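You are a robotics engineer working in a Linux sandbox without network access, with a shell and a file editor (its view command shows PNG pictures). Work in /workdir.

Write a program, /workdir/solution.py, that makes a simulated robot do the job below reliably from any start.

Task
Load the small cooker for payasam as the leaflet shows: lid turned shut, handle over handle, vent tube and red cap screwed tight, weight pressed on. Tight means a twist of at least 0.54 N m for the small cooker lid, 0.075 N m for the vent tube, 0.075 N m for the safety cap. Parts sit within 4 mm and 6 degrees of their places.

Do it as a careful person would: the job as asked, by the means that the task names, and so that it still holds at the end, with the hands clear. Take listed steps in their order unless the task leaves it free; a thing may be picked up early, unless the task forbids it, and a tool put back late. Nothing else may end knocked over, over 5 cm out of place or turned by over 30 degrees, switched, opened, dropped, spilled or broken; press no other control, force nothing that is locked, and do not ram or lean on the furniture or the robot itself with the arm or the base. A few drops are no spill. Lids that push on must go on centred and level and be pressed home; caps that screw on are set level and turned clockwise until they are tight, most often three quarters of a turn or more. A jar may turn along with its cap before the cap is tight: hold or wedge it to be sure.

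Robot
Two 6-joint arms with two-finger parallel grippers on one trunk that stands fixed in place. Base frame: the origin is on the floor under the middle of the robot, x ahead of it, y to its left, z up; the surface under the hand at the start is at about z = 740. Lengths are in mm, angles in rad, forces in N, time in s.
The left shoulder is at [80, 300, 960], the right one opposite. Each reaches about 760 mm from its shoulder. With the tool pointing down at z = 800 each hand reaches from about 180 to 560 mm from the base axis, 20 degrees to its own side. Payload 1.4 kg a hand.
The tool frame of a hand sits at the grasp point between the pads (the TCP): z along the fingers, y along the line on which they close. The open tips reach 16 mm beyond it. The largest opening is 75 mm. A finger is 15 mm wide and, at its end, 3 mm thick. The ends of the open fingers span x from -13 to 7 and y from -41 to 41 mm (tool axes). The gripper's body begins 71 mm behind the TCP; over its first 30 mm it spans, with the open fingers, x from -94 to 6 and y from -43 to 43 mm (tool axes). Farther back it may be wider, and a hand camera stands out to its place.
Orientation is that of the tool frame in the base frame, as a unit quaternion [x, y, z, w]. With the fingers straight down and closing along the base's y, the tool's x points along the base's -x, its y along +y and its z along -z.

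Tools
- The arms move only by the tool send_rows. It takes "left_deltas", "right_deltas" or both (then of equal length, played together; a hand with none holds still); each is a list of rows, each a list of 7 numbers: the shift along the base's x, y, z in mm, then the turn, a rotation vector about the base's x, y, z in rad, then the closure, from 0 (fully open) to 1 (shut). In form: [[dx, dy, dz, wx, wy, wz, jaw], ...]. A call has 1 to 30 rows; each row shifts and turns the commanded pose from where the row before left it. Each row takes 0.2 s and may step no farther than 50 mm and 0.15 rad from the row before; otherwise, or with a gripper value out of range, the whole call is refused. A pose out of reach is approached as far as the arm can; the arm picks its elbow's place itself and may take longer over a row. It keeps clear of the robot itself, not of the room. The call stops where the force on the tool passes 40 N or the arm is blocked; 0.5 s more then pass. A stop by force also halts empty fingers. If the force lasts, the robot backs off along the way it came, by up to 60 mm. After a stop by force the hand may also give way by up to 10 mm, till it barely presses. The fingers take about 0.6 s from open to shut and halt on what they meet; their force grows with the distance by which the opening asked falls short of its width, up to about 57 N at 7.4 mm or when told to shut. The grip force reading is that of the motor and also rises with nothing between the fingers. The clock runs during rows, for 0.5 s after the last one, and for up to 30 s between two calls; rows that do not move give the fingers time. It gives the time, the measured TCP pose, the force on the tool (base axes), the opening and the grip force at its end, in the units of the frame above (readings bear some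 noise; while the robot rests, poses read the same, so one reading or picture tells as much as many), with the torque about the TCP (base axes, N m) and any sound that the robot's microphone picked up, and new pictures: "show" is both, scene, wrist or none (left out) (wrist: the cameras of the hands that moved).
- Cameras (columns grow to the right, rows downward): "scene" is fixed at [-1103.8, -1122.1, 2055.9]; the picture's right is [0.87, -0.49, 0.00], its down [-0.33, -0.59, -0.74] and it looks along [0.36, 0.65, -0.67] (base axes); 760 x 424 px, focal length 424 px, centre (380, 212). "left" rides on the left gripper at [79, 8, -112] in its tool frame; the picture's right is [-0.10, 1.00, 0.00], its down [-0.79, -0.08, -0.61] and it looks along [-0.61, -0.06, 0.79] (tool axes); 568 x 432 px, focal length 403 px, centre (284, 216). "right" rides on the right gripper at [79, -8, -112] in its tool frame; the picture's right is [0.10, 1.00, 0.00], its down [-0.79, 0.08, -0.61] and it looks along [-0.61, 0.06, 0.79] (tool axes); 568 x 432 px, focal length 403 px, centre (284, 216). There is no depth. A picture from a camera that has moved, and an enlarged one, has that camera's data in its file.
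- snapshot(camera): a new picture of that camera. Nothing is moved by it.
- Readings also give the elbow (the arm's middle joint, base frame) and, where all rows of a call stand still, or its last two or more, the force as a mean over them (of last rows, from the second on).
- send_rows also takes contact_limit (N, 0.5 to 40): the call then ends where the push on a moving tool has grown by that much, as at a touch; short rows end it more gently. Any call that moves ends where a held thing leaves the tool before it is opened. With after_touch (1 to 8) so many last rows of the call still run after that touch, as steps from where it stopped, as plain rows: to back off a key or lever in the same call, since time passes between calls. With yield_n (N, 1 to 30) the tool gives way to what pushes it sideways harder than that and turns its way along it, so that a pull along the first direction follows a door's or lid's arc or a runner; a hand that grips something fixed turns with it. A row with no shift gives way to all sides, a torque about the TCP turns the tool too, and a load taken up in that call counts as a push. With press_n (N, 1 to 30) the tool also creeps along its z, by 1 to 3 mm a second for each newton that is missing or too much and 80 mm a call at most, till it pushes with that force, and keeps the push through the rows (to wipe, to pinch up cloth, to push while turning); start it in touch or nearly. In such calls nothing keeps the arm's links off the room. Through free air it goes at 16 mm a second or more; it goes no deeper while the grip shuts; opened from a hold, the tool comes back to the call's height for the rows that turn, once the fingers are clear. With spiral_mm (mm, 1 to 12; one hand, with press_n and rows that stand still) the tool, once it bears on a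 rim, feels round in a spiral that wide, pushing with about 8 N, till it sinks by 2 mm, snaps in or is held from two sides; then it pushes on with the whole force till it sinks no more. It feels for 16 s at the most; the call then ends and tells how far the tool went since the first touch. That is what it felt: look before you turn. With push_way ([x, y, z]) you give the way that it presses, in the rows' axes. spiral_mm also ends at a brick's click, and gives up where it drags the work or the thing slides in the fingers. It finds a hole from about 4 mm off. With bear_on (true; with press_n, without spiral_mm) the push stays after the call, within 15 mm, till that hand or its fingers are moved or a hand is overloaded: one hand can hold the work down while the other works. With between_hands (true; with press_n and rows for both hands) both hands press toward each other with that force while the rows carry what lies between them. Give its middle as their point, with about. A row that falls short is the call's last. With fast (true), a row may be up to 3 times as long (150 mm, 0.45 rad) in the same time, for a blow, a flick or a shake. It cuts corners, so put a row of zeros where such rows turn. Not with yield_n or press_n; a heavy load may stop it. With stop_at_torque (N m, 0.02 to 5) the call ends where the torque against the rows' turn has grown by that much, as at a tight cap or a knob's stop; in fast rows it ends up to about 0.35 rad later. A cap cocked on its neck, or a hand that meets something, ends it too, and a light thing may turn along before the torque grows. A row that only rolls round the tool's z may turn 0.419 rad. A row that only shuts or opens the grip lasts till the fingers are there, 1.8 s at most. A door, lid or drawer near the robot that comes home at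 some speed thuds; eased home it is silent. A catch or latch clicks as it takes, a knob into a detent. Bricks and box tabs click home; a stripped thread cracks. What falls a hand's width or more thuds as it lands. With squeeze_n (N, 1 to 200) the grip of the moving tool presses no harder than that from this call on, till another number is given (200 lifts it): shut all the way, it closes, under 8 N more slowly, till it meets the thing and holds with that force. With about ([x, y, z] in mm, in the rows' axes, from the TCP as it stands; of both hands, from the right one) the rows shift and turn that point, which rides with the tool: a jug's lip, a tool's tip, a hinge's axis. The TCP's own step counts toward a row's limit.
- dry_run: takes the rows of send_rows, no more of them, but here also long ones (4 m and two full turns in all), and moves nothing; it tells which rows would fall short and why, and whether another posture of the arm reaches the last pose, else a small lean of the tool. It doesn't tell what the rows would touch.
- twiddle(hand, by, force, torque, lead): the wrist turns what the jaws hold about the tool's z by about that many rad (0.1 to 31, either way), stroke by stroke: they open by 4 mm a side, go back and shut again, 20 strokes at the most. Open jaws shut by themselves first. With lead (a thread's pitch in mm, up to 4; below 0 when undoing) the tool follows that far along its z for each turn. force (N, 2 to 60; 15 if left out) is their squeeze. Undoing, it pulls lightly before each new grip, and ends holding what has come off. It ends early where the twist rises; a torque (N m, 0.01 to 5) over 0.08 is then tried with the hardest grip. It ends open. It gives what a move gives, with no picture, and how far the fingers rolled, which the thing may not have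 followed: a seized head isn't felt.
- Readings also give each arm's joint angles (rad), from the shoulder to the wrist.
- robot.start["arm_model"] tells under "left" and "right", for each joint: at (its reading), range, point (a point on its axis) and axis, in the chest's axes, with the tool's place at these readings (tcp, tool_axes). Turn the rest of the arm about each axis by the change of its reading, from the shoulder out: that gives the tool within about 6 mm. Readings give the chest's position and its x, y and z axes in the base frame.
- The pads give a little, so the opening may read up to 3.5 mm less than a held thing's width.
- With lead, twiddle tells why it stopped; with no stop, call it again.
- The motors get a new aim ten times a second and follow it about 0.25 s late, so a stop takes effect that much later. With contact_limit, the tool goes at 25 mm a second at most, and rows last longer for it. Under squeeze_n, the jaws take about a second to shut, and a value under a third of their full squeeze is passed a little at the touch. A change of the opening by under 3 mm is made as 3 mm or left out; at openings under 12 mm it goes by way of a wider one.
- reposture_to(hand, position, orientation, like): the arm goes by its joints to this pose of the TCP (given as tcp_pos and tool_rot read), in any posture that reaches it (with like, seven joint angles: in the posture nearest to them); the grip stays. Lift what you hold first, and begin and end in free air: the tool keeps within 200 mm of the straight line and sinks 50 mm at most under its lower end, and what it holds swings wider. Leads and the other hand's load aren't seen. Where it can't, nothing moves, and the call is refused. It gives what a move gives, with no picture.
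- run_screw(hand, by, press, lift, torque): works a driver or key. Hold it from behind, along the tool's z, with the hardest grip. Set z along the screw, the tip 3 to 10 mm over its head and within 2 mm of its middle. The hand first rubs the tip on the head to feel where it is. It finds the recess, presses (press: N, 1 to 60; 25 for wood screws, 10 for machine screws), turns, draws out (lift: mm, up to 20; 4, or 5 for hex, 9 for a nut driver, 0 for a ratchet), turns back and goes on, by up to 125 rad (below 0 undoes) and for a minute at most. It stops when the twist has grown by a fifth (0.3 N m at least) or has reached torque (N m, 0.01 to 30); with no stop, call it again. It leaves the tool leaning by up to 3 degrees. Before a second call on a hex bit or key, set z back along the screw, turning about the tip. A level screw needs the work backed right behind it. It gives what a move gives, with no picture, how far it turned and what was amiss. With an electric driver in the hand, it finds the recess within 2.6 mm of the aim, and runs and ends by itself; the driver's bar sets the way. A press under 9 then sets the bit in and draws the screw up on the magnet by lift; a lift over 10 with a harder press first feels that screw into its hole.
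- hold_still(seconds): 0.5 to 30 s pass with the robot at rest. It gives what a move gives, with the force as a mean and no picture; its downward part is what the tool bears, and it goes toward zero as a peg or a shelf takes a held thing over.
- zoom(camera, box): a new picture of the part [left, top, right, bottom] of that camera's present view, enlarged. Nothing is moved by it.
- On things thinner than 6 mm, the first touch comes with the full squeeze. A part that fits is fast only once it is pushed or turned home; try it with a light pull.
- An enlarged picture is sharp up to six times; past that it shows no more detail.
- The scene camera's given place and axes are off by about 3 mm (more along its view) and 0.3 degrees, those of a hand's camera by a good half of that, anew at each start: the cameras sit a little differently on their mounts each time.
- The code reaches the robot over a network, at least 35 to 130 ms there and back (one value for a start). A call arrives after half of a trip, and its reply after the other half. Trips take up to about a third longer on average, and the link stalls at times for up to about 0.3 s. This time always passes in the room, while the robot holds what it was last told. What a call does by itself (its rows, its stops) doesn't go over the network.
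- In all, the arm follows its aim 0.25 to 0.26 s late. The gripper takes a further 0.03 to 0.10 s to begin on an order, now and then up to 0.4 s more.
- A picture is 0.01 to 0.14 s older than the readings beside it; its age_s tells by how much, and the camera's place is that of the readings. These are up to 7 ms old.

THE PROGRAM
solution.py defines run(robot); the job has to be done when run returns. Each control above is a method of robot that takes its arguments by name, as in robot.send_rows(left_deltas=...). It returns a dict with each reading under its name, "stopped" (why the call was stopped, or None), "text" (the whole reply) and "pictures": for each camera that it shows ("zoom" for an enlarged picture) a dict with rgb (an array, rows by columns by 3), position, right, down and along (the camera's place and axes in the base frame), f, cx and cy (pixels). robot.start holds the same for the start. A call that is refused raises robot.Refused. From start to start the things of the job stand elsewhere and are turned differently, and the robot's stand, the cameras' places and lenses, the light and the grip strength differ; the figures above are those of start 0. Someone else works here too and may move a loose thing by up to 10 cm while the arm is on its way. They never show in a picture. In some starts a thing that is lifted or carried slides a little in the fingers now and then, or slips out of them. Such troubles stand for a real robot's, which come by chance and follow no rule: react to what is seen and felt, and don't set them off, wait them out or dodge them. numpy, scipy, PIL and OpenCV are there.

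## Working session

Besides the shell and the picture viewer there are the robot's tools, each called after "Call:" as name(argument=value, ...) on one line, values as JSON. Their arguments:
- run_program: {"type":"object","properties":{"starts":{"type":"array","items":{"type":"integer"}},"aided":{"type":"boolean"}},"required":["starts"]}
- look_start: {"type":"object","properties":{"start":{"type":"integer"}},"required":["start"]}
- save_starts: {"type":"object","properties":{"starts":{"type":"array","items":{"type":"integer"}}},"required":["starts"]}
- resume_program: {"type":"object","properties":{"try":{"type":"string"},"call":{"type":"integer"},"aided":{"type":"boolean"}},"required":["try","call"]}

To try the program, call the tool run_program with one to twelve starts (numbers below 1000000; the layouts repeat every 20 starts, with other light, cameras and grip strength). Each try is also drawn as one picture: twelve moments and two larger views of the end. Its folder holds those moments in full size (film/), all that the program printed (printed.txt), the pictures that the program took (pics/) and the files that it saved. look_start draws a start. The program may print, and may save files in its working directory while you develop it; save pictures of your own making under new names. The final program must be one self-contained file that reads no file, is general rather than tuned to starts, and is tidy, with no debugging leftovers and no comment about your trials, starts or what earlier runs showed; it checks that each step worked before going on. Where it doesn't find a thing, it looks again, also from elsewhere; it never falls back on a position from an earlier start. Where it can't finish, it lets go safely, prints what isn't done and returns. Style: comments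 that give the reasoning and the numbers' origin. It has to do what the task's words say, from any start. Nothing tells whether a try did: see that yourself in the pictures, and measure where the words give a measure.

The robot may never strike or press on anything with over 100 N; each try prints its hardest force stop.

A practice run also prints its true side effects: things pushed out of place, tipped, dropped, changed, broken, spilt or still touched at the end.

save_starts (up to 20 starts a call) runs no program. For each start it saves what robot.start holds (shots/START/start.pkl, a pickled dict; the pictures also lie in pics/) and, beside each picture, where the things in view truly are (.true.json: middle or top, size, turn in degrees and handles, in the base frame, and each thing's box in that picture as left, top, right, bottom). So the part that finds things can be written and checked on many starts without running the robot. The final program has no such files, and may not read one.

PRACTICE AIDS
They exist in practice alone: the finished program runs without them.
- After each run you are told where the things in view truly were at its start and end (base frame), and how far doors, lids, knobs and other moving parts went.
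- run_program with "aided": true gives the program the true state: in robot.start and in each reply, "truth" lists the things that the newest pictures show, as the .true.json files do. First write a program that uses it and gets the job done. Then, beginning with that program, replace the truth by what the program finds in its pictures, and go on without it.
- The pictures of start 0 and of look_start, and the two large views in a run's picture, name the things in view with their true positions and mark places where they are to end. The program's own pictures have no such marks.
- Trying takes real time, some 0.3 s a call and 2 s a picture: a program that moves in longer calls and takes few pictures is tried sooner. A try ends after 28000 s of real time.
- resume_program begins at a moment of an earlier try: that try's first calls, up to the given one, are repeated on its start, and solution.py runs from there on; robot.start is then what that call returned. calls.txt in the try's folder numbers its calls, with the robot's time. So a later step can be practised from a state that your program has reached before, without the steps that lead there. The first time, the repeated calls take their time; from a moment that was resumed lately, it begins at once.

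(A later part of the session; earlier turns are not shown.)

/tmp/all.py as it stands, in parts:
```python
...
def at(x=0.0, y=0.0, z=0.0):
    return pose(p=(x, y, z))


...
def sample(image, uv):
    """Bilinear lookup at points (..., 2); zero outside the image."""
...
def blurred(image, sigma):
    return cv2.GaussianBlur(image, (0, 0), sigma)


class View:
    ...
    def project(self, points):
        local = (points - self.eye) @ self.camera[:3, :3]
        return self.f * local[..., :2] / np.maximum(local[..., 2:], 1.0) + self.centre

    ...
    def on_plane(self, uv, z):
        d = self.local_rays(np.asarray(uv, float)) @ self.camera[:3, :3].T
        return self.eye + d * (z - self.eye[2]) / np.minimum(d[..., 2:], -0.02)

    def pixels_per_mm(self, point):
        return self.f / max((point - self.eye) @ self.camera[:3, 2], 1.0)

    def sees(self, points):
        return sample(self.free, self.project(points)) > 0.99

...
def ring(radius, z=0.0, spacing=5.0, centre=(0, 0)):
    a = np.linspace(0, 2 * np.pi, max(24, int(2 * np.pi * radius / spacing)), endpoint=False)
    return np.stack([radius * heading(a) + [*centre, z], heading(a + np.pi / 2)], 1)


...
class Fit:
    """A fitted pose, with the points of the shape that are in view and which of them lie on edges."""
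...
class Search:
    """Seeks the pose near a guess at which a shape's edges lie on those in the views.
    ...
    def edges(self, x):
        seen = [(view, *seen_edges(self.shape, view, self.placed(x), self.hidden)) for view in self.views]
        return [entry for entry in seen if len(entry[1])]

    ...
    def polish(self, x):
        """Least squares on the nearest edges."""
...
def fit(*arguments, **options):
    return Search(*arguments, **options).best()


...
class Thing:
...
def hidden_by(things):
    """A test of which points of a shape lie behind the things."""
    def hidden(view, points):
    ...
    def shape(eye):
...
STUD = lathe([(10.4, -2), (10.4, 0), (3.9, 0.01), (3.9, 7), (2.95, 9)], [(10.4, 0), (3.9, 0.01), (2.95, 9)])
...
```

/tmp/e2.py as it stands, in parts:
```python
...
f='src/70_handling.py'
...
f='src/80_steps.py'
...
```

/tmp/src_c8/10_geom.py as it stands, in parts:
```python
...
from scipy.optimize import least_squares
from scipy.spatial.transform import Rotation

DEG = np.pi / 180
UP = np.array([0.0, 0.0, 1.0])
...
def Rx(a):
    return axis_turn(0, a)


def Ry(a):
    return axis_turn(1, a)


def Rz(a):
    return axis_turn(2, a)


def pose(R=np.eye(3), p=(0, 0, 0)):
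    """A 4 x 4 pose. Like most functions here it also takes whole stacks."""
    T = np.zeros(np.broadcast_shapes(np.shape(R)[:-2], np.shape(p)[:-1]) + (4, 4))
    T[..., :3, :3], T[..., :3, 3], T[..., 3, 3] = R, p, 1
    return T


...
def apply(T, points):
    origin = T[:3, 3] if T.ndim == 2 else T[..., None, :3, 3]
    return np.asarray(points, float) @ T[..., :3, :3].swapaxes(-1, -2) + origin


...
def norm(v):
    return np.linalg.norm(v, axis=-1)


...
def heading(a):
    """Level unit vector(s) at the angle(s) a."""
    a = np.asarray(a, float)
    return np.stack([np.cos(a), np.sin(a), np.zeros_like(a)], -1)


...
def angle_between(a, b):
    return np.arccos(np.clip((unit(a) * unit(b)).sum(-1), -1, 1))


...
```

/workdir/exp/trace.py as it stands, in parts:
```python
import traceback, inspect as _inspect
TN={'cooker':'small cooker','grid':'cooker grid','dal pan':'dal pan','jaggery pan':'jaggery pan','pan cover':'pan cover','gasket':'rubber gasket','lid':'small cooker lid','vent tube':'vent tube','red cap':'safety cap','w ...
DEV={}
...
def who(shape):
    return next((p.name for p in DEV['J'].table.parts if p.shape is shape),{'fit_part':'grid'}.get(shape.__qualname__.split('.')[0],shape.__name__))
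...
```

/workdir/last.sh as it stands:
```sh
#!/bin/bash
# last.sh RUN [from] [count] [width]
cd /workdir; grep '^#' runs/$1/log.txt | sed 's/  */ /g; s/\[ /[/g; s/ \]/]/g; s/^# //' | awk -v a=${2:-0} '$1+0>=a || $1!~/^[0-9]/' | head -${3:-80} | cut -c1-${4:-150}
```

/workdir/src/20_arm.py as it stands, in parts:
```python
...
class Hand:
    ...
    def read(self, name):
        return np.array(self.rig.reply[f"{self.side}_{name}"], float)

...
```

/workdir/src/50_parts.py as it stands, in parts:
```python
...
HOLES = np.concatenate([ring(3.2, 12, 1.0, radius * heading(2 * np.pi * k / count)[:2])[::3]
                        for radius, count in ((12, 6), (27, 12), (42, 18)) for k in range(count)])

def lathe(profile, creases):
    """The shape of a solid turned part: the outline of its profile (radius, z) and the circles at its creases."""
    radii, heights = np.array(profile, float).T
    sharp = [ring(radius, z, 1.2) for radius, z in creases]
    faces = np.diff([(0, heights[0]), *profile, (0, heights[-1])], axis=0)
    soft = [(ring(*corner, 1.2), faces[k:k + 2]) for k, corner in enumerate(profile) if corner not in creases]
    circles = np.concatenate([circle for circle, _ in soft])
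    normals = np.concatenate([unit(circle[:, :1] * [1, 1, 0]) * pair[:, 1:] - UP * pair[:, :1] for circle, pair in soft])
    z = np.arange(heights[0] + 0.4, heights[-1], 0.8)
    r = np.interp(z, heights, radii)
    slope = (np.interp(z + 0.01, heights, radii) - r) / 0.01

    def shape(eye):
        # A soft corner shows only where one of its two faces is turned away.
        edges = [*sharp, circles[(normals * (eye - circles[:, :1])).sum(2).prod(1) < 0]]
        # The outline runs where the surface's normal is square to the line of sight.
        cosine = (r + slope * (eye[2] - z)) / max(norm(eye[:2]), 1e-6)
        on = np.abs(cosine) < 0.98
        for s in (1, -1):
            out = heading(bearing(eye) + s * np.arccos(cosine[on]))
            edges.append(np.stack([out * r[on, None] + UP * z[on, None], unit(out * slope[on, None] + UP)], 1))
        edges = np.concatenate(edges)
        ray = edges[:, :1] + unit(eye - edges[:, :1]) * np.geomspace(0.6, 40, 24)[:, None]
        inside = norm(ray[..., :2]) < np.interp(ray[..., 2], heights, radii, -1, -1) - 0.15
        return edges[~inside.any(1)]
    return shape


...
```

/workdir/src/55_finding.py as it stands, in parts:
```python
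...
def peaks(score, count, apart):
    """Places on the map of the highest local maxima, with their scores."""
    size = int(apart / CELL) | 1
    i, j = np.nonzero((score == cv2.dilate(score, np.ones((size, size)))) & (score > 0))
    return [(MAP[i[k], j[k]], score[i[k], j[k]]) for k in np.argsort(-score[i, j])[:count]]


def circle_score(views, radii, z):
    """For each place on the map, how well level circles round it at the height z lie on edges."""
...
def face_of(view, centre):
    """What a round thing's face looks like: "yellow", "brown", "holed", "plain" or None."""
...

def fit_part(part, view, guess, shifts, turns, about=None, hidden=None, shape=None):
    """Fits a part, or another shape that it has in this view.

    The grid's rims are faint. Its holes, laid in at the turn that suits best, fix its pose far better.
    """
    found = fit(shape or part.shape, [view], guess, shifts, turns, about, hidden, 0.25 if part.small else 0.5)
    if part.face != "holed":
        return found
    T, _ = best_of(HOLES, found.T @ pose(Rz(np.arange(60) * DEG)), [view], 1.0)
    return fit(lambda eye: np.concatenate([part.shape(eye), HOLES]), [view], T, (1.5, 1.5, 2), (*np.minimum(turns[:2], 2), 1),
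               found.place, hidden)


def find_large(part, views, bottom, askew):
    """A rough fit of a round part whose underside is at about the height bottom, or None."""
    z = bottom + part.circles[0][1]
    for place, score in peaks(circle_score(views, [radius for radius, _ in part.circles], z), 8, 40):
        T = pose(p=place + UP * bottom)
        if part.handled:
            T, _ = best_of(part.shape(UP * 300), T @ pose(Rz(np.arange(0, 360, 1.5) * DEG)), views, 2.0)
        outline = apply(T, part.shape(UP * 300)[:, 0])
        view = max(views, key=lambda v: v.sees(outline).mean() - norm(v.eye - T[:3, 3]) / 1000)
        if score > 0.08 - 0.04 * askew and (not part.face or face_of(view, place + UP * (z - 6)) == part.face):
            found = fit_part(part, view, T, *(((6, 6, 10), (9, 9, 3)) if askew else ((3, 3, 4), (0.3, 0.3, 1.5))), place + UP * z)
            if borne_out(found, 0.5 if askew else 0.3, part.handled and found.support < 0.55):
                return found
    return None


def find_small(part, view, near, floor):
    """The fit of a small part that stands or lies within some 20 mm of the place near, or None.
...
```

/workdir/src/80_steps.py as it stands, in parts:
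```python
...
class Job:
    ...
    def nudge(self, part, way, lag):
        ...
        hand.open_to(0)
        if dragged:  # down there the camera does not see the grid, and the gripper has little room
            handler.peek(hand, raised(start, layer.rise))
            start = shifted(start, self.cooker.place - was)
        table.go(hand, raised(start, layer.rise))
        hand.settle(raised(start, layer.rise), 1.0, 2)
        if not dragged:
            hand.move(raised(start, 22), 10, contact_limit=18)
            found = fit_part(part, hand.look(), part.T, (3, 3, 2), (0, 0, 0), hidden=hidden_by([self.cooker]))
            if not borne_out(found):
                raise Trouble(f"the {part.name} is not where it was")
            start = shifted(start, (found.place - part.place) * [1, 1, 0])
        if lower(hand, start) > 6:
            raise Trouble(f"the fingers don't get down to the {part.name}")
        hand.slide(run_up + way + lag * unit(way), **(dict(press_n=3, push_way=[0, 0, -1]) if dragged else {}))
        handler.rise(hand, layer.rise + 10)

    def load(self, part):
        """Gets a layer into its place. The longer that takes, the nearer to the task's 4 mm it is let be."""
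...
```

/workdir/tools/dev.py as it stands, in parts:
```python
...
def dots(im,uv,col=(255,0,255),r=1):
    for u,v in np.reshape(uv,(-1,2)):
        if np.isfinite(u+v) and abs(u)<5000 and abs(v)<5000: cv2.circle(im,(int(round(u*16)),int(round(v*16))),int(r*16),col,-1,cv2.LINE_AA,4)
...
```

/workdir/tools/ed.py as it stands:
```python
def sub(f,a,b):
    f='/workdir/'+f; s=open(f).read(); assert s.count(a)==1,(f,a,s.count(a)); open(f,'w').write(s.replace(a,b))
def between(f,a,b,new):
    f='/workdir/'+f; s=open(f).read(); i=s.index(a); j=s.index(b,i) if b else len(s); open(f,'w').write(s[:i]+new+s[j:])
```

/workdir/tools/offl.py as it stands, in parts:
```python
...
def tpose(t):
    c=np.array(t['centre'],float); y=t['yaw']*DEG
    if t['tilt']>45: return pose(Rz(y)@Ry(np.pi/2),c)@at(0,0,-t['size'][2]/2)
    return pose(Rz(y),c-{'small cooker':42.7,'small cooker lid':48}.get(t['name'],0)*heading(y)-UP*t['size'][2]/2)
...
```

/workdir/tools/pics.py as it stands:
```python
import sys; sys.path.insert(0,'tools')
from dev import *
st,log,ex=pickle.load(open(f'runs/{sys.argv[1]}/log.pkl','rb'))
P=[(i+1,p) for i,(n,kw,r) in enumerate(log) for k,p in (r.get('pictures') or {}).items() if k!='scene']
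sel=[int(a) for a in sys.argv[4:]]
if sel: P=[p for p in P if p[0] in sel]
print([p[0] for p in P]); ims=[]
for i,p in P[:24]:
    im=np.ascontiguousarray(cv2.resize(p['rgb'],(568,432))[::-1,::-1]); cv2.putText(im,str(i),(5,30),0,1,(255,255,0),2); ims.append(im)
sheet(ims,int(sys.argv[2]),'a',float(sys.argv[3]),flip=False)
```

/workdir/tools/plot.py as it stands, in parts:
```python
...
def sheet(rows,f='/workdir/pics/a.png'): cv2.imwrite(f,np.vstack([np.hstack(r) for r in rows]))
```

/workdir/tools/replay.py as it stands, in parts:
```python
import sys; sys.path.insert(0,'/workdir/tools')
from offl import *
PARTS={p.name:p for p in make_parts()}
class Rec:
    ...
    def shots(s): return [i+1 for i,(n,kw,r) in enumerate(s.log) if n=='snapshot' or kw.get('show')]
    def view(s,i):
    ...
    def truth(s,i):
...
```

```bash
cd /workdir && cat > /tmp/e4.py <<'E'
import sys; sys.path.insert(0,'/workdir/tools')
from ed import *
between('src/50_parts.py','HOLES = ','\n\n\ndef lathe','''HOLES = np.concatenate([radius * heading(np.arange(count) * 2 * np.pi / count) + UP * 12 for radius, count in ((12, 6), (27, 12), (42, 18))])''')
between('src/55_finding.py','def fit_part(','def find_large(','''def fit_holes(view, guess, shifts, turns, about, hidden):
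    """Fits the grid by its holes, as fit would by edges. They show as dark spots, while its rims are faint."""
    grey, scale = view.rgb.sum(2), view.pixels_per_mm(guess[:3, 3])
    dark = view.free * (1 - blurred(grey, 1.7 * scale) / (blurred(grey, 4 * scale) + 10))
    spotted = (dark == cv2.dilate(dark, np.ones((int(6 * scale) | 1,) * 2))) & (dark > 0.06)
    nearness = np.exp(-(cv2.distanceTransform((~spotted).astype(np.uint8), cv2.DIST_L2, 3) / (2.5 * scale)) ** 2)
    spots = cKDTree(np.vstack([np.argwhere(spotted)[:, ::-1], [-1e4, -1e4]]))
    spread = np.array([*shifts, turns[0] * DEG, turns[1] * DEG, 25 * DEG])

    def placed(x):
        """The pose for six numbers, each in units of its spread."""
        x = x * spread
        R = Rx(x[..., 3]) @ Ry(x[..., 4])
        return pose(R, about + x[..., :3] - R @ about) @ guess @ pose(Rz(x[..., 5]))

    def misses(x):
        uv = view.project(apply(placed(x), HOLES))
        return (spots.data[spots.query(uv)[1]] - uv).clip(-5 * scale, 5 * scale) / max(1.0, 0.7 * scale)

    trials, fits = np.random.default_rng(0).standard_normal((30000, 6)), []
    score = sample(nearness, view.project(apply(placed(trials), HOLES))).sum(1)
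    for x in trials[np.argsort(-score)[:6]]:
        for tolerance in (2.0, 0.7):
            x = least_squares(lambda x: np.append(misses(x), 0.4 * x[:5]), x, loss="cauchy", f_scale=tolerance, max_nfev=15).x
        points = apply(placed(x), HOLES)
        seen = view.sees(points) & ~(hidden(view, points) if hidden else np.zeros(len(points), bool))
        # A hole counts as much as two points of an edge.
        fits.append(Fit(placed(x), points[seen].repeat(2, 0), (norm(misses(x)[seen]) < 1.3).repeat(2)))
    return max(fits, key=lambda found: found.count)


def fit_part(part, view, guess, shifts, turns, about, hidden=None, shape=None):
    """Fits a part, or another shape that it has in this view."""
    if part.face == "holed":
        return fit_holes(view, guess, shifts, turns, about, hidden)
    return fit(shape or part.shape, [view], guess, shifts, turns, about, hidden, 0.25 if part.small else 0.5)


''')
sub('src/10_geom.py','from scipy.spatial.transform','from scipy.spatial import cKDTree\nfrom scipy.spatial.transform')
sub('src/80_steps.py','(3, 3, 2), (0, 0, 0), hidden=hidden_by([self.cooker]))','(3, 3, 2), (0, 0, 0), part.middle, hidden_by([self.cooker]))')
E
python3 /tmp/e4.py; cat > tools/gridset.py <<'E'
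import sys,re,time; sys.path.insert(0,'/workdir/tools')
from replay import *
G=PARTS['grid']; C=PARTS['cooker']
for run in sys.argv[1:]:
    r=Rec(run); L=open(f'/workdir/runs/{run}/log.txt').read().split('\n'); done=set(); out=[]
    for l in L:
        m=re.match(r'# (\d+)  fit (\w+) grid',l)
        if not m or int(m[1]) in done: continue
        i=int(m[1]); done.add(i); who=m[2]; v=r.view(i); F=r.fits(i); tr=r.truth(i); t=tr['cooker grid']
        fs=[f for f in F if f[1] in('grid','body')]
        if who=='inspect': fs=[f for f in F if f[1]=='grid']
        g=fs[0][3]; hid=None
        if who=='regard': a=((3,3,3),(5,5,0),apply(v.tool,UP*12))
        elif who=='inspect':
            C.T=pose(p=g[:3,3]-UP*4); hid=hidden_by([C]); a=((4,4,2),(2,2,0),apply(g,UP*18))
        else: a=((6,6,3),(0,0,0),apply(g,UP*18))
        t0=time.time(); f=fit_holes(v,g,*a,hid); dt=time.time()-t0
        mid=apply(f.T,UP*9); e=mid-t['centre']
        ce=''
        if who=='inspect' and norm(e)<30:
            cf=[x for x in F if x[1] in('cooker',)]
            if cf: e=(f.place-max(cf,key=lambda x:x[5])[2][:3,3])-(np.array(t['centre'])-UP*9-tpose(tr['small cooker'])[:3,3])
        old=max(x[5] for x in F if x[1]=='grid')
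        out.append(f"{i}{who[0]} s{f.support:.2f}/{old:.2f} n{f.count//2} t{angle_between(f.T[:3,2],UP)/DEG:.0f}/{t['tilt']}"+(f" e{e.round(1)}".replace('  ',' ') if who=='inspect' and norm(e)<30 else '' if norm(e)<12 else ' ABSENT'))
    print(run,round(dt,2),' | '.join(out))
E
python3 tools/gridset.py 043_start34 043_start41 043_start48
```

```text
043_start34 0.1 78i s0.08/0.33 n2 t2/0 ABSENT | 82f s0.96/0.80 n36 t0/0 | 85f s0.96/0.80 n34 t0/0 | 89f s0.93/0.77 n33 t0/0 | 95r s0.96/0.35 n34 t10/10 | 108i s0.09/0.35 n2 t4/0 ABSENT | 112f s0.96/0.82 n36 t0/0 | 115f s0.95/0.78 n28 t0/0 | 118f s0.93/0.79 n31 t0/0 | 124r s0.96/0.68 n35 t9/9 | 126r s0.96/0.77 n35 t21/21 | 140i s0.94/0.53 n24 t1/0 e[ 0.6 0.7 -0.5] | 158i s0.91/0.52 n24 t0/0 e[ 0.8 1. -1.2] | 162f s0.91/0.50 n34 t4/0 | 218i s0.94/0.57 n25 t0/0 e[ 1.3 1.6 -2.6] | 222f s0.75/0.55 n28 t6/0 | 226i s0.94/0.53 n24 t1/0 e[ 0.3 0.5 -0.4] | 229f s0.93/0.56 n35 t2/0 | 285i s0.92/0.43 n17 t0/0 e[ 0.1 -0.6 -0. ] | 289f s0.96/0.55 n36 t2/0 | 293i s0.91/0.56 n24 t0/0 e[ 0.9 0.7 -1.2] | 298f s0.91/0.52 n34 t2/0
043_start41 0.1 75i s0.08/0.19 n3 t1/0 ABSENT | 80f s0.96/0.73 n36 t0/0 | 83f s0.96/0.77 n34 t0/0 | 86f s0.96/0.77 n36 t0/0 | 91r s0.96/0.72 n36 t9/9 | 94r s0.96/0.70 n36 t22/22 | 109i s0.96/0.67 n36 t1/0 e[-0.2 0.2 1. ] | 127i s0.96/0.63 n36 t0/0 e[0.1 0.4 1.4] | 144i s0.96/0.61 n36 t1/0 e[0.1 0.3 0.2] | 160i s0.96/0.69 n36 t1/0 e[0.2 0.8 2.2] | 175i s0.96/0.69 n36 t1/0 e[-0.2 0.3 1.8] | 190i s0.96/0.59 n36 t1/0 e[0. 0.6 0.7]
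043_start48 0.1 73i s0.08/0.24 n3 t2/0 ABSENT | 78f s0.96/0.79 n36 t0/0 | 81f s0.96/0.81 n36 t0/0 | 85f s0.96/0.78 n36 t0/0 | 91r s0.96/0.71 n36 t5/6 | 94r s0.96/0.66 n36 t17/16 | 110i s0.96/0.62 n36 t0/0 e[ 0.1 -0.4 0.5] | 125i s0.96/0.63 n36 t0/0 e[-0.1 -0.2 1.7] | 141i s0.96/0.65 n36 t1/0 e[-0.5 0.3 0.4]
```

```bash
cd /workdir && for s in 41 48 36 47; do echo == $s; ./last.sh 043_start$s 0 2000 130 | grep -E "inspect [a-z ]+ True|nudged|TROUBLE|LAND" | grep -v "fit " | head -24 | sed 's/inspect/i/' | cut -c1-125; done
```

```text
== 41
109 i grid True [-3.36 1.85 4.97] TRUE[-2.71 1.45 4.] y20 t0
109 LAND grid tilt22/21 w1.4 f-0.1 est[-1.5 -0.7 21.7] true[1. -1.8 21.7] final[1.7 -2.6 4.] t0 seen[2. -3.2 5.]
123 nudged grid [3.36 -1.85] lag4.0 TRUE[-2.71 1.45 4.] y20 t0
127 i grid True [-3.05 1.92 5.09] TRUE[-2.71 1.45 4.] y20 t0
140 nudged grid [3.05 -1.92] lag7.6 TRUE[-0.71 0.45 4.] y20 t0
144 i grid True [-1.3 0.77 4.92] TRUE[-0.71 0.45 4.] y20 t0
156 nudged grid [1.3 -0.77] lag9.1 TRUE[0.29 -0.55 4.] y20 t0
160 i grid True [0.11 0.09 4.99] TRUE[0.29 -0.55 4.] y20 t0
172 nudged grid [-0.11 -0.09] lag9.1 TRUE[0.29 -0.55 4.] y20 t0
175 i grid True [-0.32 -0.35 5.08] TRUE[0.29 -0.55 4.] y20 t0
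187 nudged grid [0.32 0.35] lag8.6 TRUE[1.29 0.45 4.] y20 t0
190 i grid True [0.82 1.04 5.04] TRUE[1.29 0.45 4.] y20 t0
224 i dal pan True [0.08 1.46 16.86] TRUE[0.29 1.45 16.] y78 t0
224 LAND dal pan tilt8/8 w3.2 f-1.1 est[0. -1.2 21.4] true[-3. 0.7 22.2] final[1.5 -0.2 16.] t0 seen[1.5 0. 16.9]
259 i jaggery pan True [-0.71 1.31 46.92] TRUE[-0.71 0.45 47.] y157 t0
259 LAND jaggery pan tilt2/3 w2.9 f-1.0 est[0.5 -0.5 48.1] true[-0.8 1.8 49.] final[0.3 0.8 47.] t0 seen[1.1 1. 46.9]
297 i pan cover True [-1.63 -0.34 76.63] TRUE[-1.71 -0.55 76.] y-135 t0
297 LAND pan cover tilt0/1 w18.4 f-0.3 est[-0.3 -0.5 76.6] true[1. -2. 78.] final[0.1 -1.8 76.] t0 seen[-0.1 -1.7 76.6]
331 i gasket True [-1.98 -3.47 119.48] TRUE[-1.71 -3.55 119.5] y-130 t2
331 LAND gasket tilt1/0 w12.6 f6.9 est[0.6 -0.2 119.3] true[3.6 1.5 121.5] final[3.7 1.5 119.5] t2 seen[3.8 1.2 119.5]
343 nudged gasket [1.98 3.47] lag1.5 TRUE[0.29 0.45 115.5] y-130 t0
347 i gasket True [0.67 1.26 115.87] TRUE[0.29 0.45 115.5] y-130 t0
374 TROUBLE the lid does not hang in the fingers as it should
429 TROUBLE the cooker is nowhere to be seen
== 48
110 i grid True [-3.99 1.33 4.5] TRUE[-3.71 1.45 4.] y30 t0
110 LAND grid tilt17/17 w2.2 f-0.8 est[-2.4 -1.1 17.2] true[-1.7 -5.2 18.4] final[1.1 -3.8 4.] t0 seen[1.4 -4. 4.5]
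122 nudged grid [3.99 -1.33] lag4.0 TRUE[-2.71 1.45 4.] y30 t0
125 i grid True [-2.99 1.11 4.88] TRUE[-2.71 1.45 4.] y30 t0
138 nudged grid [2.99 -1.11] lag7.2 TRUE[0.29 0.45 4.] y30 t0
141 i grid True [-0.54 0.67 4.94] TRUE[0.29 0.45 4.] y30 t0
175 i dal pan True [-0.31 -2.17 16.78] TRUE[-0.71 -2.55 16.] y-40 t0
175 LAND dal pan tilt10/10 w2.6 f-1.4 est[-1.6 -1.3 24.1] true[-1.8 1.3 24.3] final[-0.5 2.6 16.] t0 seen[-0.7 2.1 16.8]
185 TROUBLE the fingers don't get down to the dal pan
190 i dal pan True [-1.29 -2.18 17.8] TRUE[-1.18 -3.13 16.] y-39 t0
202 nudged dal pan [1.02 2.51] lag1.5 TRUE[-0.18 -1.13 16.] y-39 t0
205 i dal pan True [-0.45 -0.18 17.13] TRUE[-0.18 -1.13 16.] y-39 t0
240 i jaggery pan True [-1.88 -1.74 48.99] TRUE[-1.18 -2.13 47.] y-31 t0
240 LAND jaggery pan tilt4/4 w2.2 f-1.7 est[0.1 -0.2 49.5] true[2.3 1.4 51.] final[2.2 1.1 47.] t0 seen[2.5 0.4 49.]
277 i pan cover True [-1.7 -1.03 77.75] TRUE[-1.18 -1.13 76.] y84 t0
277 LAND pan cover tilt5/1 w18.9 f0.1 est[-0.2 0.7 80.4] true[-0.1 1.3 81.] final[1. 1.3 76.] t0 seen[1.6 1.2 77.7]
312 i gasket True [7.31 -1.29 119.57] TRUE[7.82 -2.13 120.5] y-160 t3
312 LAND gasket tilt2/1 w13.1 f-0.2 est[-0.3 0.3 116.6] true[1.2 1.7 118.5] final[-5.3 6.2 120.5] t3 seen[-5.3 5.2 119.6]
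323 nudged gasket [-7.31 1.29] lag1.5 TRUE[0.82 -0.13 115.5] y-156 t0
326 i gasket True [0.33 1.18 115.22] TRUE[0.82 -0.13 115.5] y-156 t0
== 36
105 i grid True [-0.28 -1.55 4.95] TRUE[0.29 -2.55 4.] y87 t0
105 LAND grid tilt22/22 w1.4 f0.3 est[-1. 0.5 22.7] true[-0.6 1.4 23.6] final[1. 2.4 4.] t0 seen[1. 1.2 5.]
138 i dal pan True [0.01 -1.82 17.38] TRUE[0.29 -1.55 16.] y5 t0
138 LAND dal pan tilt8/8 w3.2 f-0.2 est[-1. -0.1 22.] true[-0. 0.7 22.2] final[1.2 1. 16.] t0 seen[1.6 0.9 17.4]
172 i jaggery pan True [-0.94 -1.95 48.9] TRUE[-0.71 -2.55 47.] y129 t0
172 LAND jaggery pan tilt3/2 w2.3 f-1.4 est[1.5 -0.5 48.9] true[1.4 -1.4 49.] final[2.2 -1.4 47.] t0 seen[1.6 -1.5 48.9]
206 i pan cover True [-1.14 -0.8 76.09] TRUE[-0.71 -0.55 76.] y90 t0
206 LAND pan cover tilt1/0 w18.4 f-0.3 est[1.2 -0.3 75.8] true[0.3 -0.8 78.] final[0.5 -0.8 76.] t0 seen[0.6 -1.2 76.1]
240 i gasket True [-0.1 -1.07 116.16] TRUE[0.29 -1.55 115.5] y1 t0
240 LAND gasket tilt0/1 w14.2 f6.4 est[-1. 0.6 117.7] true[-0.4 -0.5 117.5] final[-1.2 -1. 115.5] t0 seen[-1. -0.4 116.2]
523 TROUBLE the place for the red cap does not show
558 TROUBLE the place for the red cap does not show
782 TROUBLE the place for the weight does not show
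== 47
111 i grid True [-0.11 0.48 5.02] TRUE[-0.23 0.01 4.] y6 t0
111 LAND grid tilt23/23 w0.8 f0.4 est[-2.5 -0.1 22.9] true[-1.9 -1.5 22.7] final[0.2 -0.2 4.] t0 seen[-0.2 -0.4 5.]
124 nudged grid [0.11 -0.48] lag4.0 TRUE[-0.23 0.01 4.] y6 t0
128 i grid True [-0.26 0.3 4.74] TRUE[-0.23 0.01 4.] y6 t0
162 i dal pan True [-1.69 -0.7 15.64] TRUE[-1.23 -1.99 16.] y142 t0
162 LAND dal pan tilt8/7 w2.3 f-1.1 est[-0.7 -0. 21.5] true[0.2 2. 22.2] final[0.5 2.3 16.] t0 seen[1.4 1.2 15.6]
198 i jaggery pan True [-2.96 -1.37 48.32] TRUE[-2.23 -1.99 47.] y59 t0
198 LAND jaggery pan tilt3/3 w2.3 f-2.3 est[0.9 -0.4 48.2] true[2.8 -0.7 50.] final[3. -0. 47.] t0 seen[3.1 -1. 48.3]
209 nudged jaggery pan [2.13 0.99] lag1.5 TRUE[-1.23 -0.99 47.] y59 t0
212 i jaggery pan True [-1.29 -0.8 48.36] TRUE[-1.23 -0.99 47.] y59 t0
251 i pan cover True [0.12 -0.71 77.56] TRUE[-0.23 -0.99 76.] y85 t0
251 LAND pan cover tilt4/0 w18.3 f-1.0 est[0.4 1.2 79.1] true[-0.9 1. 78.] final[0.1 1. 76.] t0 seen[-0.2 0.7 77.6]
286 i gasket True [-0.36 -1.21 115.68] TRUE[-0.23 -1.99 115.5] y143 t0
286 LAND gasket tilt1/0 w14.0 f7.8 est[0.9 -0.6 117.3] true[2.2 0.7 118.5] final[1.5 1.3 115.5] t0 seen[1.1 0.7 115.7]
310 TROUBLE the lid does not hang in the fingers as it should
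311 TROUBLE the left hand was stopped on its way (stopped in row 20 (left hand): the force on the tool passed its limit at 65
```

```bash
cd /workdir && cat > /tmp/d1.py <<'E'
import sys; sys.path.insert(0,'/workdir/tools')
from replay import *
r=Rec('043_start34')
S=[i for i in r.shots() if 162<i<=201][-16:]; print(S)
V=[r.view(i) for i in S]
for nm in ('dal pan','jaggery pan'):
  part=PARTS[nm]
  for place,score in peaks(circle_score(V,[a for a,_ in part.circles],780),8,40)[:4]:
    T=pose(p=place+UP*744); outline=apply(T,part.shape(UP*300)[:,0])
    k=max(range(16),key=lambda k:V[k].sees(outline).mean()-norm(V[k].eye-T[:3,3])/1000); v=V[k]
    pts=place+UP*774+np.concatenate([ring(a,0,2.0)[:,0] for a in range(20,47,3)])
    rgb=np.median(sample(v.rgb,v.project(pts[v.sees(pts)])),0)
    print(nm,place,round(score,2),S[k],face_of(v,place+UP*774),rgb,round(fit_part(part,v,T,(3,3,4),(.3,.3,1.5),place+UP*780).support,2))
E
python3 /tmp/d1.py;  python3 tools/pics.py 043_start34 4 0.55 $(python3 -c "print(*range(182,202))")
```

```text
[167, 169, 171, 173, 176, 178, 180, 182, 186, 188, 190, 192, 194, 196, 198, 200]
dal pan [ 614. -160.    0.] 0.54 200 brown [93.26 57.9  35.2 ] 0.61
dal pan [ 462. -160.    0.] 0.5 173 holed [89.06 76.3  64.04] 0.23
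dal pan [442. 220.   0.] 0.35 171 plain [119.85 120.09 108.43] 0.34
dal pan [ 526. -394.    0.] 0.25 194 None [ 79.23 127.25  88.59] 0.15
jaggery pan [ 614. -160.    0.] 0.54 200 brown [93.26 57.9  35.2 ] 0.61
jaggery pan [ 462. -160.    0.] 0.5 173 holed [89.06 76.3  64.04] 0.23
jaggery pan [442. 220.   0.] 0.35 171 plain [119.85 120.09 108.43] 0.34
jaggery pan [ 526. -394.    0.] 0.25 194 None [ 79.23 127.25  88.59] 0.15
[182, 186, 188, 190, 192, 194, 196, 198, 200]
```

View /workdir/pics/a.png

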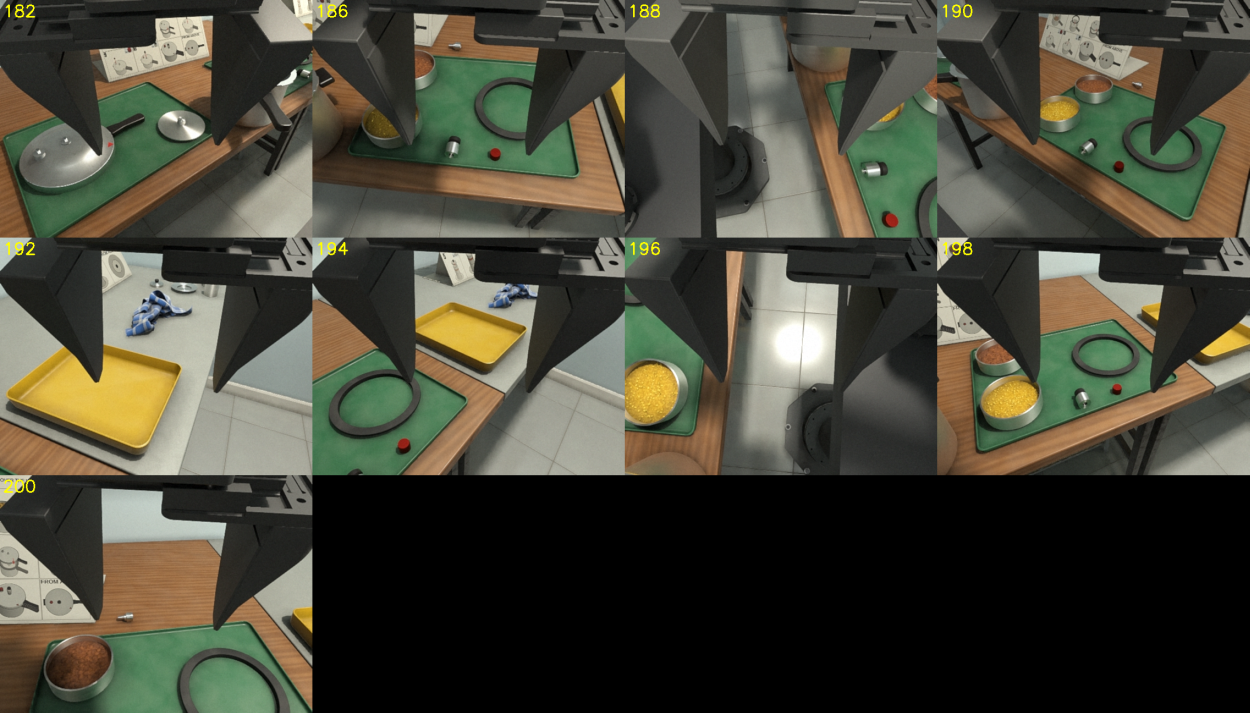

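```bash
cd /workdir && ./last.sh 043_start44 0 60 150 | grep -v -E " lower| grip " | head -40; python3 - <<'E'
import pickle
st,log,ex=pickle.load(open('/workdir/runs/043_start44/log.pkl','rb'))
print([i+1 for i,(n,kw,r) in enumerate(log) if n=='zoom'])
E
```

```text
39 calib 0.43
39 large cooker s0.90 err[2.65 -0.16 0.1]
39 large grid s0.84 err[1.81 1.57 0.58]
39 large dal pan s0.60 err[1.27 1.54 1.69]
39 large jaggery pan s0.54 err[1.64 -0.48 0.27]
39 large pan cover s0.83 err[2.05 1.62 -0.18]
39 large gasket s0.72 err[1.17 -0.47 0.2]
39 large lid s0.73 err[4.11 0.59 -2.11]
44 small vent tube
44 small weight
49 small vent tube s0.74 n186 tilt90 err [3.41 -0.44 0.86]
49 small weight
54 small weight
59 small weight
63 small weight
68 small weight
73 small weight
78 small weight
83 small red cap s0.43 n48 tilt1 err [3.21 1.52 2.49]
126 small weight
133 small weight
137 small weight
141 small weight
147 small weight
152 small weight
157 small weight
162 small weight
162 TROUBLE the weight is nowhere to be seen
CRASH Traceback (most recent call last):
File "solution.py", line 2472, in run
try: main(R)
~~~~^^^
File "solution.py", line 2499, in run
J=begin(R)
File "solution.py", line 2461, in begin
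t.survey(); checkpoint('survey'); return J
~~~~~~~~^^
File "solution.py", line 1343, in survey
self.locate(part)
~~~~~~~~~~~^^^^^^
[44, 49, 54, 59, 63, 68, 73, 78, 83, 126, 133, 137, 141, 147, 152, 157, 162]
```

```bash
cd /workdir && python3 tools/pics.py 043_start44 6 0.38 44 49 54 59 63 68 73 78 126 133 137 141; cat > /tmp/d2.py <<'E'
import sys; sys.path.insert(0,'/workdir/tools')
from replay import *
r=Rec('043_start44'); v=r.view(44); tr=r.truth(44); print(tr['whistle weight'])
w=PARTS['weight']; c=np.array(tr['whistle weight']['centre'],float); print(v.project(c), v.on_plane(np.array([284,216.]),752))
import dev
F=fit_part
def fp(*a,**k):
    f=F(*a,**k); print(round(f.support,2),f.count,apply(f.T,UP*17)-c,f.T[:3,2]); return f
find_small.__globals__['fit_part']=fp
print(find_small(w,v,v.on_plane(np.array([284,216.]),752),744))
E
python3 /tmp/d2.py
```

```text
[44, 49, 54, 59, 63, 68, 73, 78, 126, 133, 137, 141]
{'name': 'whistle weight', 'centre': [421.0, -466.0, 756.0], 'size': [25.0, 25.0, 35.0], 'yaw': -176.0, 'tilt': 90, 'foot_top_z': [744.0, 769.0]}
[267.71 207.17] [ 424.12 -468.11  752.  ]
0.3 52 [11.54  0.51  3.12] [-0.02  0.01  1.  ]
0.29 52 [3.64 2.51 1.09] [-1.   -0.08 -0.05]
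0.32 57 [3.69 2.62 1.39] [-1.   -0.07 -0.06]
0.32 58 [10.56 -5.78 -4.31] [ 0.05 -1.    0.08]
0.31 55 [ 9.73  8.07 -4.73] [-0.07  1.   -0.  ]
None
```

View /workdir/pics/a.png

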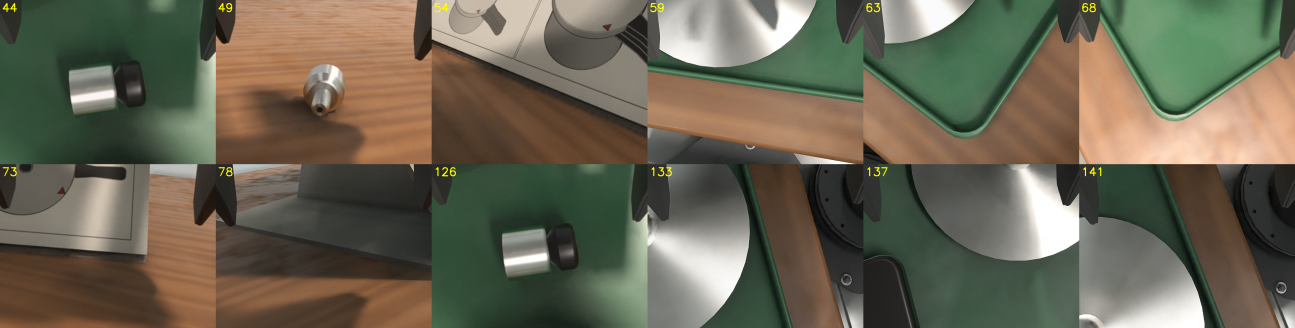

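```bash
cd /workdir && cat > /tmp/d2.py <<'E'
import sys; sys.path.insert(0,'/workdir/tools')
from replay import *
r=Rec('043_start44'); v=r.view(44); tr=r.truth(44)
w=PARTS['weight']; c=np.array(tr['whistle weight']['centre'],float); ims=[]
def show(F):
    k=2; im=cv2.resize(u8(v),None,fx=k,fy=k,interpolation=cv2.INTER_CUBIC); uv=(v.project(F.points)+.5)*k-.5
    dots(im,uv[F.hits],(0,200,0),2); dots(im,uv[~F.hits],(255,0,255),2); ims.append(np.ascontiguousarray(im[160:660,230:830]))
for yaw in (-176,):
    T=pose(Rz(yaw*DEG)@Ry(np.pi/2),c+[3.5,1.5,1])@at(z=-17.5)
    for sh,tu in (((1.5,1.5,3),(3,3,5)),((2,2,8),(3,3,5))):
        F=fit_part(w,v,T,sh,tu,c); print(F.support,apply(F.T,UP*17.5)-c,F.T[:3,2],v.pixels_per_mm(c)); show(F)
sheet(ims,2,'a',1.0,flip=False)
E
python3 /tmp/d2.py
```

```text
0.3389830508474576 [3.21 2.65 1.55] [-1.   -0.07 -0.06] 5.2724180453269875
0.44387755102040816 [2.86 0.74 0.38] [-1.   -0.07  0.  ] 5.2724180453269875
```

View /workdir/pics/a.png

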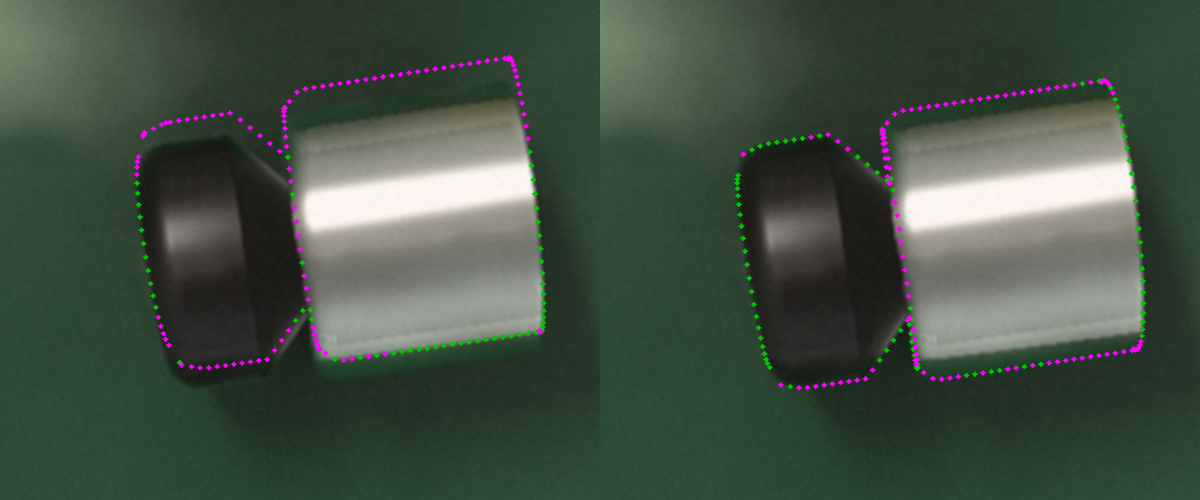

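```bash
cd /workdir && cat tools/smallset.py | head -40; ./last.sh 043_start36 505 400 140 | grep -B4 -A1 -E "does not show" | head -30
```

```text
# collects identify() close-ups from the logs: (run, call, near, truths)
import sys,glob,re,os; sys.path.insert(0,'/workdir/tools')
from replay import *
TN={'vent tube':'vent tube','red cap':'safety cap','weight':'whistle weight'}
out=[]
for d in sorted(glob.glob('/workdir/runs/0[23]*')):
    run=os.path.basename(d)
    if not os.path.exists(d+'/log.pkl'): continue
    calls=sorted({int(m.group(1)) for l in open(d+'/log.txt') if (m:=re.match(r'# (\d+) +small',l))})
    if not calls: continue
    try: r=Rec(run)
    except Exception as e: print(run,e); continue
    for i in calls:
        try: v=r.view(i)
        except Exception as e: print(run,i,e); continue
        t=r.truth(i); near=v.on_plane([v.rgb.shape[1]/2,v.rgb.shape[0]/2],752.)
        tr={n:(np.array(t[k]['centre'],float),t[k]['tilt']) for n,k in TN.items() if k in t and norm(np.array(t[k]['centre'])-near)<40}
        out.append((run,i,near,tr))
pickle.dump(out,open('/tmp/smallset.pkl','wb')); print(len(out),sum(bool(o[3]) for o in out))
from collections import Counter; print(Counter((o[0]) for o in out))
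516 grip 19.3 [0.2 -0.8 1.2]
522 fit fit_level lid r s0.70 n116 d[-0.1 0.68 2.07] tilt0.0 err[2.56 -0.73 2.07]
523 fit regard red cap r s0.90 n45 d[-0.3 0.02 1.56] tilt0.2 err[2.11 -1.44 -0.12]
523 fit slip_on shape r s0.37 n49 d[-0.28 0.1 0.15] tilt0.0 
523 TROUBLE the place for the red cap does not show
529 lower 1.3 [-0.2 -0.3 1.1]
--
551 grip 19.3 [-0.1 -0.3 2.6]
557 fit fit_level lid r s0.67 n117 d[-0.48 0.32 1.01] tilt0.0 err[1.98 -0.07 1.01]
558 fit regard red cap r s0.92 n48 d[-0.05 -0.36 -0.07] tilt0.3 err[1.34 -0.77 0.64]
558 fit slip_on shape r s0.34 n42 d[-0.33 0.08 0.12] tilt0.0 
558 TROUBLE the place for the red cap does not show
564 lower 0.8 [-2.5 0.3 1.1]
--
781 fit fit_level lid r s0.66 n75 d[-0.04 0.18 0.07] tilt0.0 err[3.09 -0.32 -0.57]
782 fit regard weight r s0.65 n39 d[0.28 -0.19 0.33] tilt0.5 err[1.57 -0.27 2.42]
782 fit regard weight r s0.65 n39 d[0.23 -0.08 0.61] tilt0.2 err[1.55 -0.09 2.7]
782 fit slip_on vent tube r s0.35 n89 d[-0.07 -0.58 0.08] tilt0.0 err[2.61 -0.91 0.08]
782 TROUBLE the place for the weight does not show
787 lower 0.7 [0.2 0.3 2.1]
```

```bash
cd /workdir && cat > /tmp/d3.py <<'E'
import sys; sys.path.insert(0,'/workdir/tools')
from replay import *
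r=Rec('043_start36'); ims=[]
for i,nm,held in ((523,'shape','red cap'),(558,'shape','red cap'),(782,'vent tube','weight')):
    v=r.view(i); f=[f for f in r.fits(i) if f[1]==nm][-1]; h=PARTS[held]; h.T=[f for f in r.fits(i) if f[1]==held][-1][2]
    F=Search(STUD if nm=='shape' else PARTS[nm].shape,[v],f[2],(1,1,.3),(0,0,0),hidden=hidden_by([h]),grain=.25).polish(np.zeros(6)); print(F.support)
    k=2; im=cv2.resize(u8(v),None,fx=k,fy=k,interpolation=cv2.INTER_CUBIC); uv=(v.project(F.points)+.5)*k-.5
    dots(im,uv[F.hits],(0,200,0),1.6); dots(im,uv[~F.hits],(255,0,255),1.6); c=uv.mean(0).astype(int)
    im=cv2.copyMakeBorder(im,300,300,300,300,0); ims.append(np.ascontiguousarray(im[c[1]+300-200:c[1]+300+250,c[0]+100:c[0]+500][::-1,::-1]))
sheet(ims,3,'a',1.0,flip=False)
E
python3 /tmp/d3.py; grep -h -E "fit slip_on" runs/0[34]*/log.txt | awk '{print $5,$6,$7,$8}' | sed 's/ [lr] / /' | awk '{k=$1; for(i=1;i<=NF;i++) if($i~/^s0/) a[k]=a[k]" "substr($i,3)} END{for(k in a) print k,a[k]}'
```

```text
0.4732824427480916
0.43902439024390244
0.3665338645418327
vent  .42 .60 .35 .41 .60
shape  .28 .22 .27 .25 .40 .26 .54 .48 .51 .58 .70 .62 .37 .34 .50 .65 .59
```

View /workdir/pics/a.png

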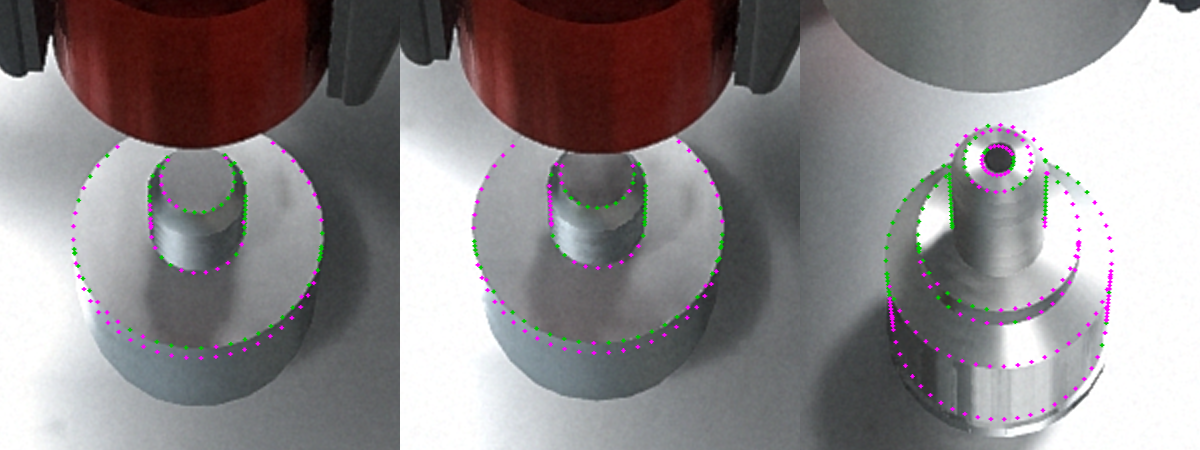

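```bash
cd /workdir && python3 - <<'E'
import re,glob
for d in sorted(glob.glob('runs/0[34]*/log.txt'))[-22:]:
    L=[l for l in open(d) if l.startswith('#')]; out={}
    for k,l in enumerate(L):
        m=re.match(r'# (\d+) on_post (vent tube|red cap|weight) (\S+) (.*)',l)
        if m and 'fit on_post' in L[k-1]:
            s=[re.search(r' s0(\.\d+)',x)[1] for x in L[k-2:k]]
            t=re.search(r'TRUE\[\s*(\S+)\s+(\S+)\s+([^\]\s]+)',m[4]); on=t and float(t[3])>140
            out.setdefault(m[2][0]+('+' if on else '-'),[]).append('/'.join(s)+('!' if (m[3]=='None')==bool(on) else ''))
    if out: print(d.split('/')[1],' | '.join(k+' '+' '.join(v) for k,v in out.items()))
E
```

```text
036_start0 v- .58/.31 .63/.38 .63/.29 .64/.30 .65/.30 .66/.38
037_start0 v- .64/.37 | v+ .55/.69 .43/.68 .51/.69 .51/.71 .48/.69 .54/.69 .66/.60 .44/.68 .63/.62 .43/.67 .48/.65 .66/.42 .42/.66 .46/.67 .48/.66 .47/.66 .42/.67 .44/.64 .45/.60 .41/.45
038_start0 v- .32/.54 .35/.59 .36/.58 .38/.52 | v+ .62/.23 .69/.32 .67/.30 .69/.36 .70/.32 .61/.28 .61/.29 | r- .28/.53 | r+ .81/.17 .83/.22 .82/.23 .77/.32 .82/.23 .86/.19 .45/.29 .75/.17 .77/.17 .70/.23 | w- .18/.63 | w+ .59/.16
039_start2 v- .30/.58 | v+ .71/.22 .74/.34 .75/.26 .75/.34 .73/.24 .66/.30 .74/.40 | r- .35/.59 | r+ .81/.21 .71/.24 .45/.21 .77/.30 .71/.25 .63/.18 .72/.32 .67/.20 .66/.14 .67/.18 | w- .23/.57 | w+ .60/.10
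039_start3 v- .33/.60 .30/.55 .31/.58 .31/.69 .34/.62 .31/.59
043_start36 v- .24/.60 | v+ .69/.25 .71/.28 .78/.28 .70/.38 .72/.32 .71/.28 .59/.27 | r- .31/.64 .26/.63 .31/.68 | r+ .75/.20 .81/.22 .81/.20 .66/.28 .76/.22 .64/.24 .64/.21 .50/.17 .73/.21 .67/.17 | w- .11/.72 .20/.67 | w+ .49/.14
043_start48 v- .23/.49 | v+ .62/.27 .64/.29 .62/.29 .63/.31 .57/.26 .59/.20 .54/.23 | r- .26/.58 | r+ .73/.24 .48/.20 .74/.21 .72/.29 .71/.16 .57/.18 .77/.15 .63/.14 .54/.11 .63/.15 .78/.12 | w- .12/.49 | w+ .56/.14
```

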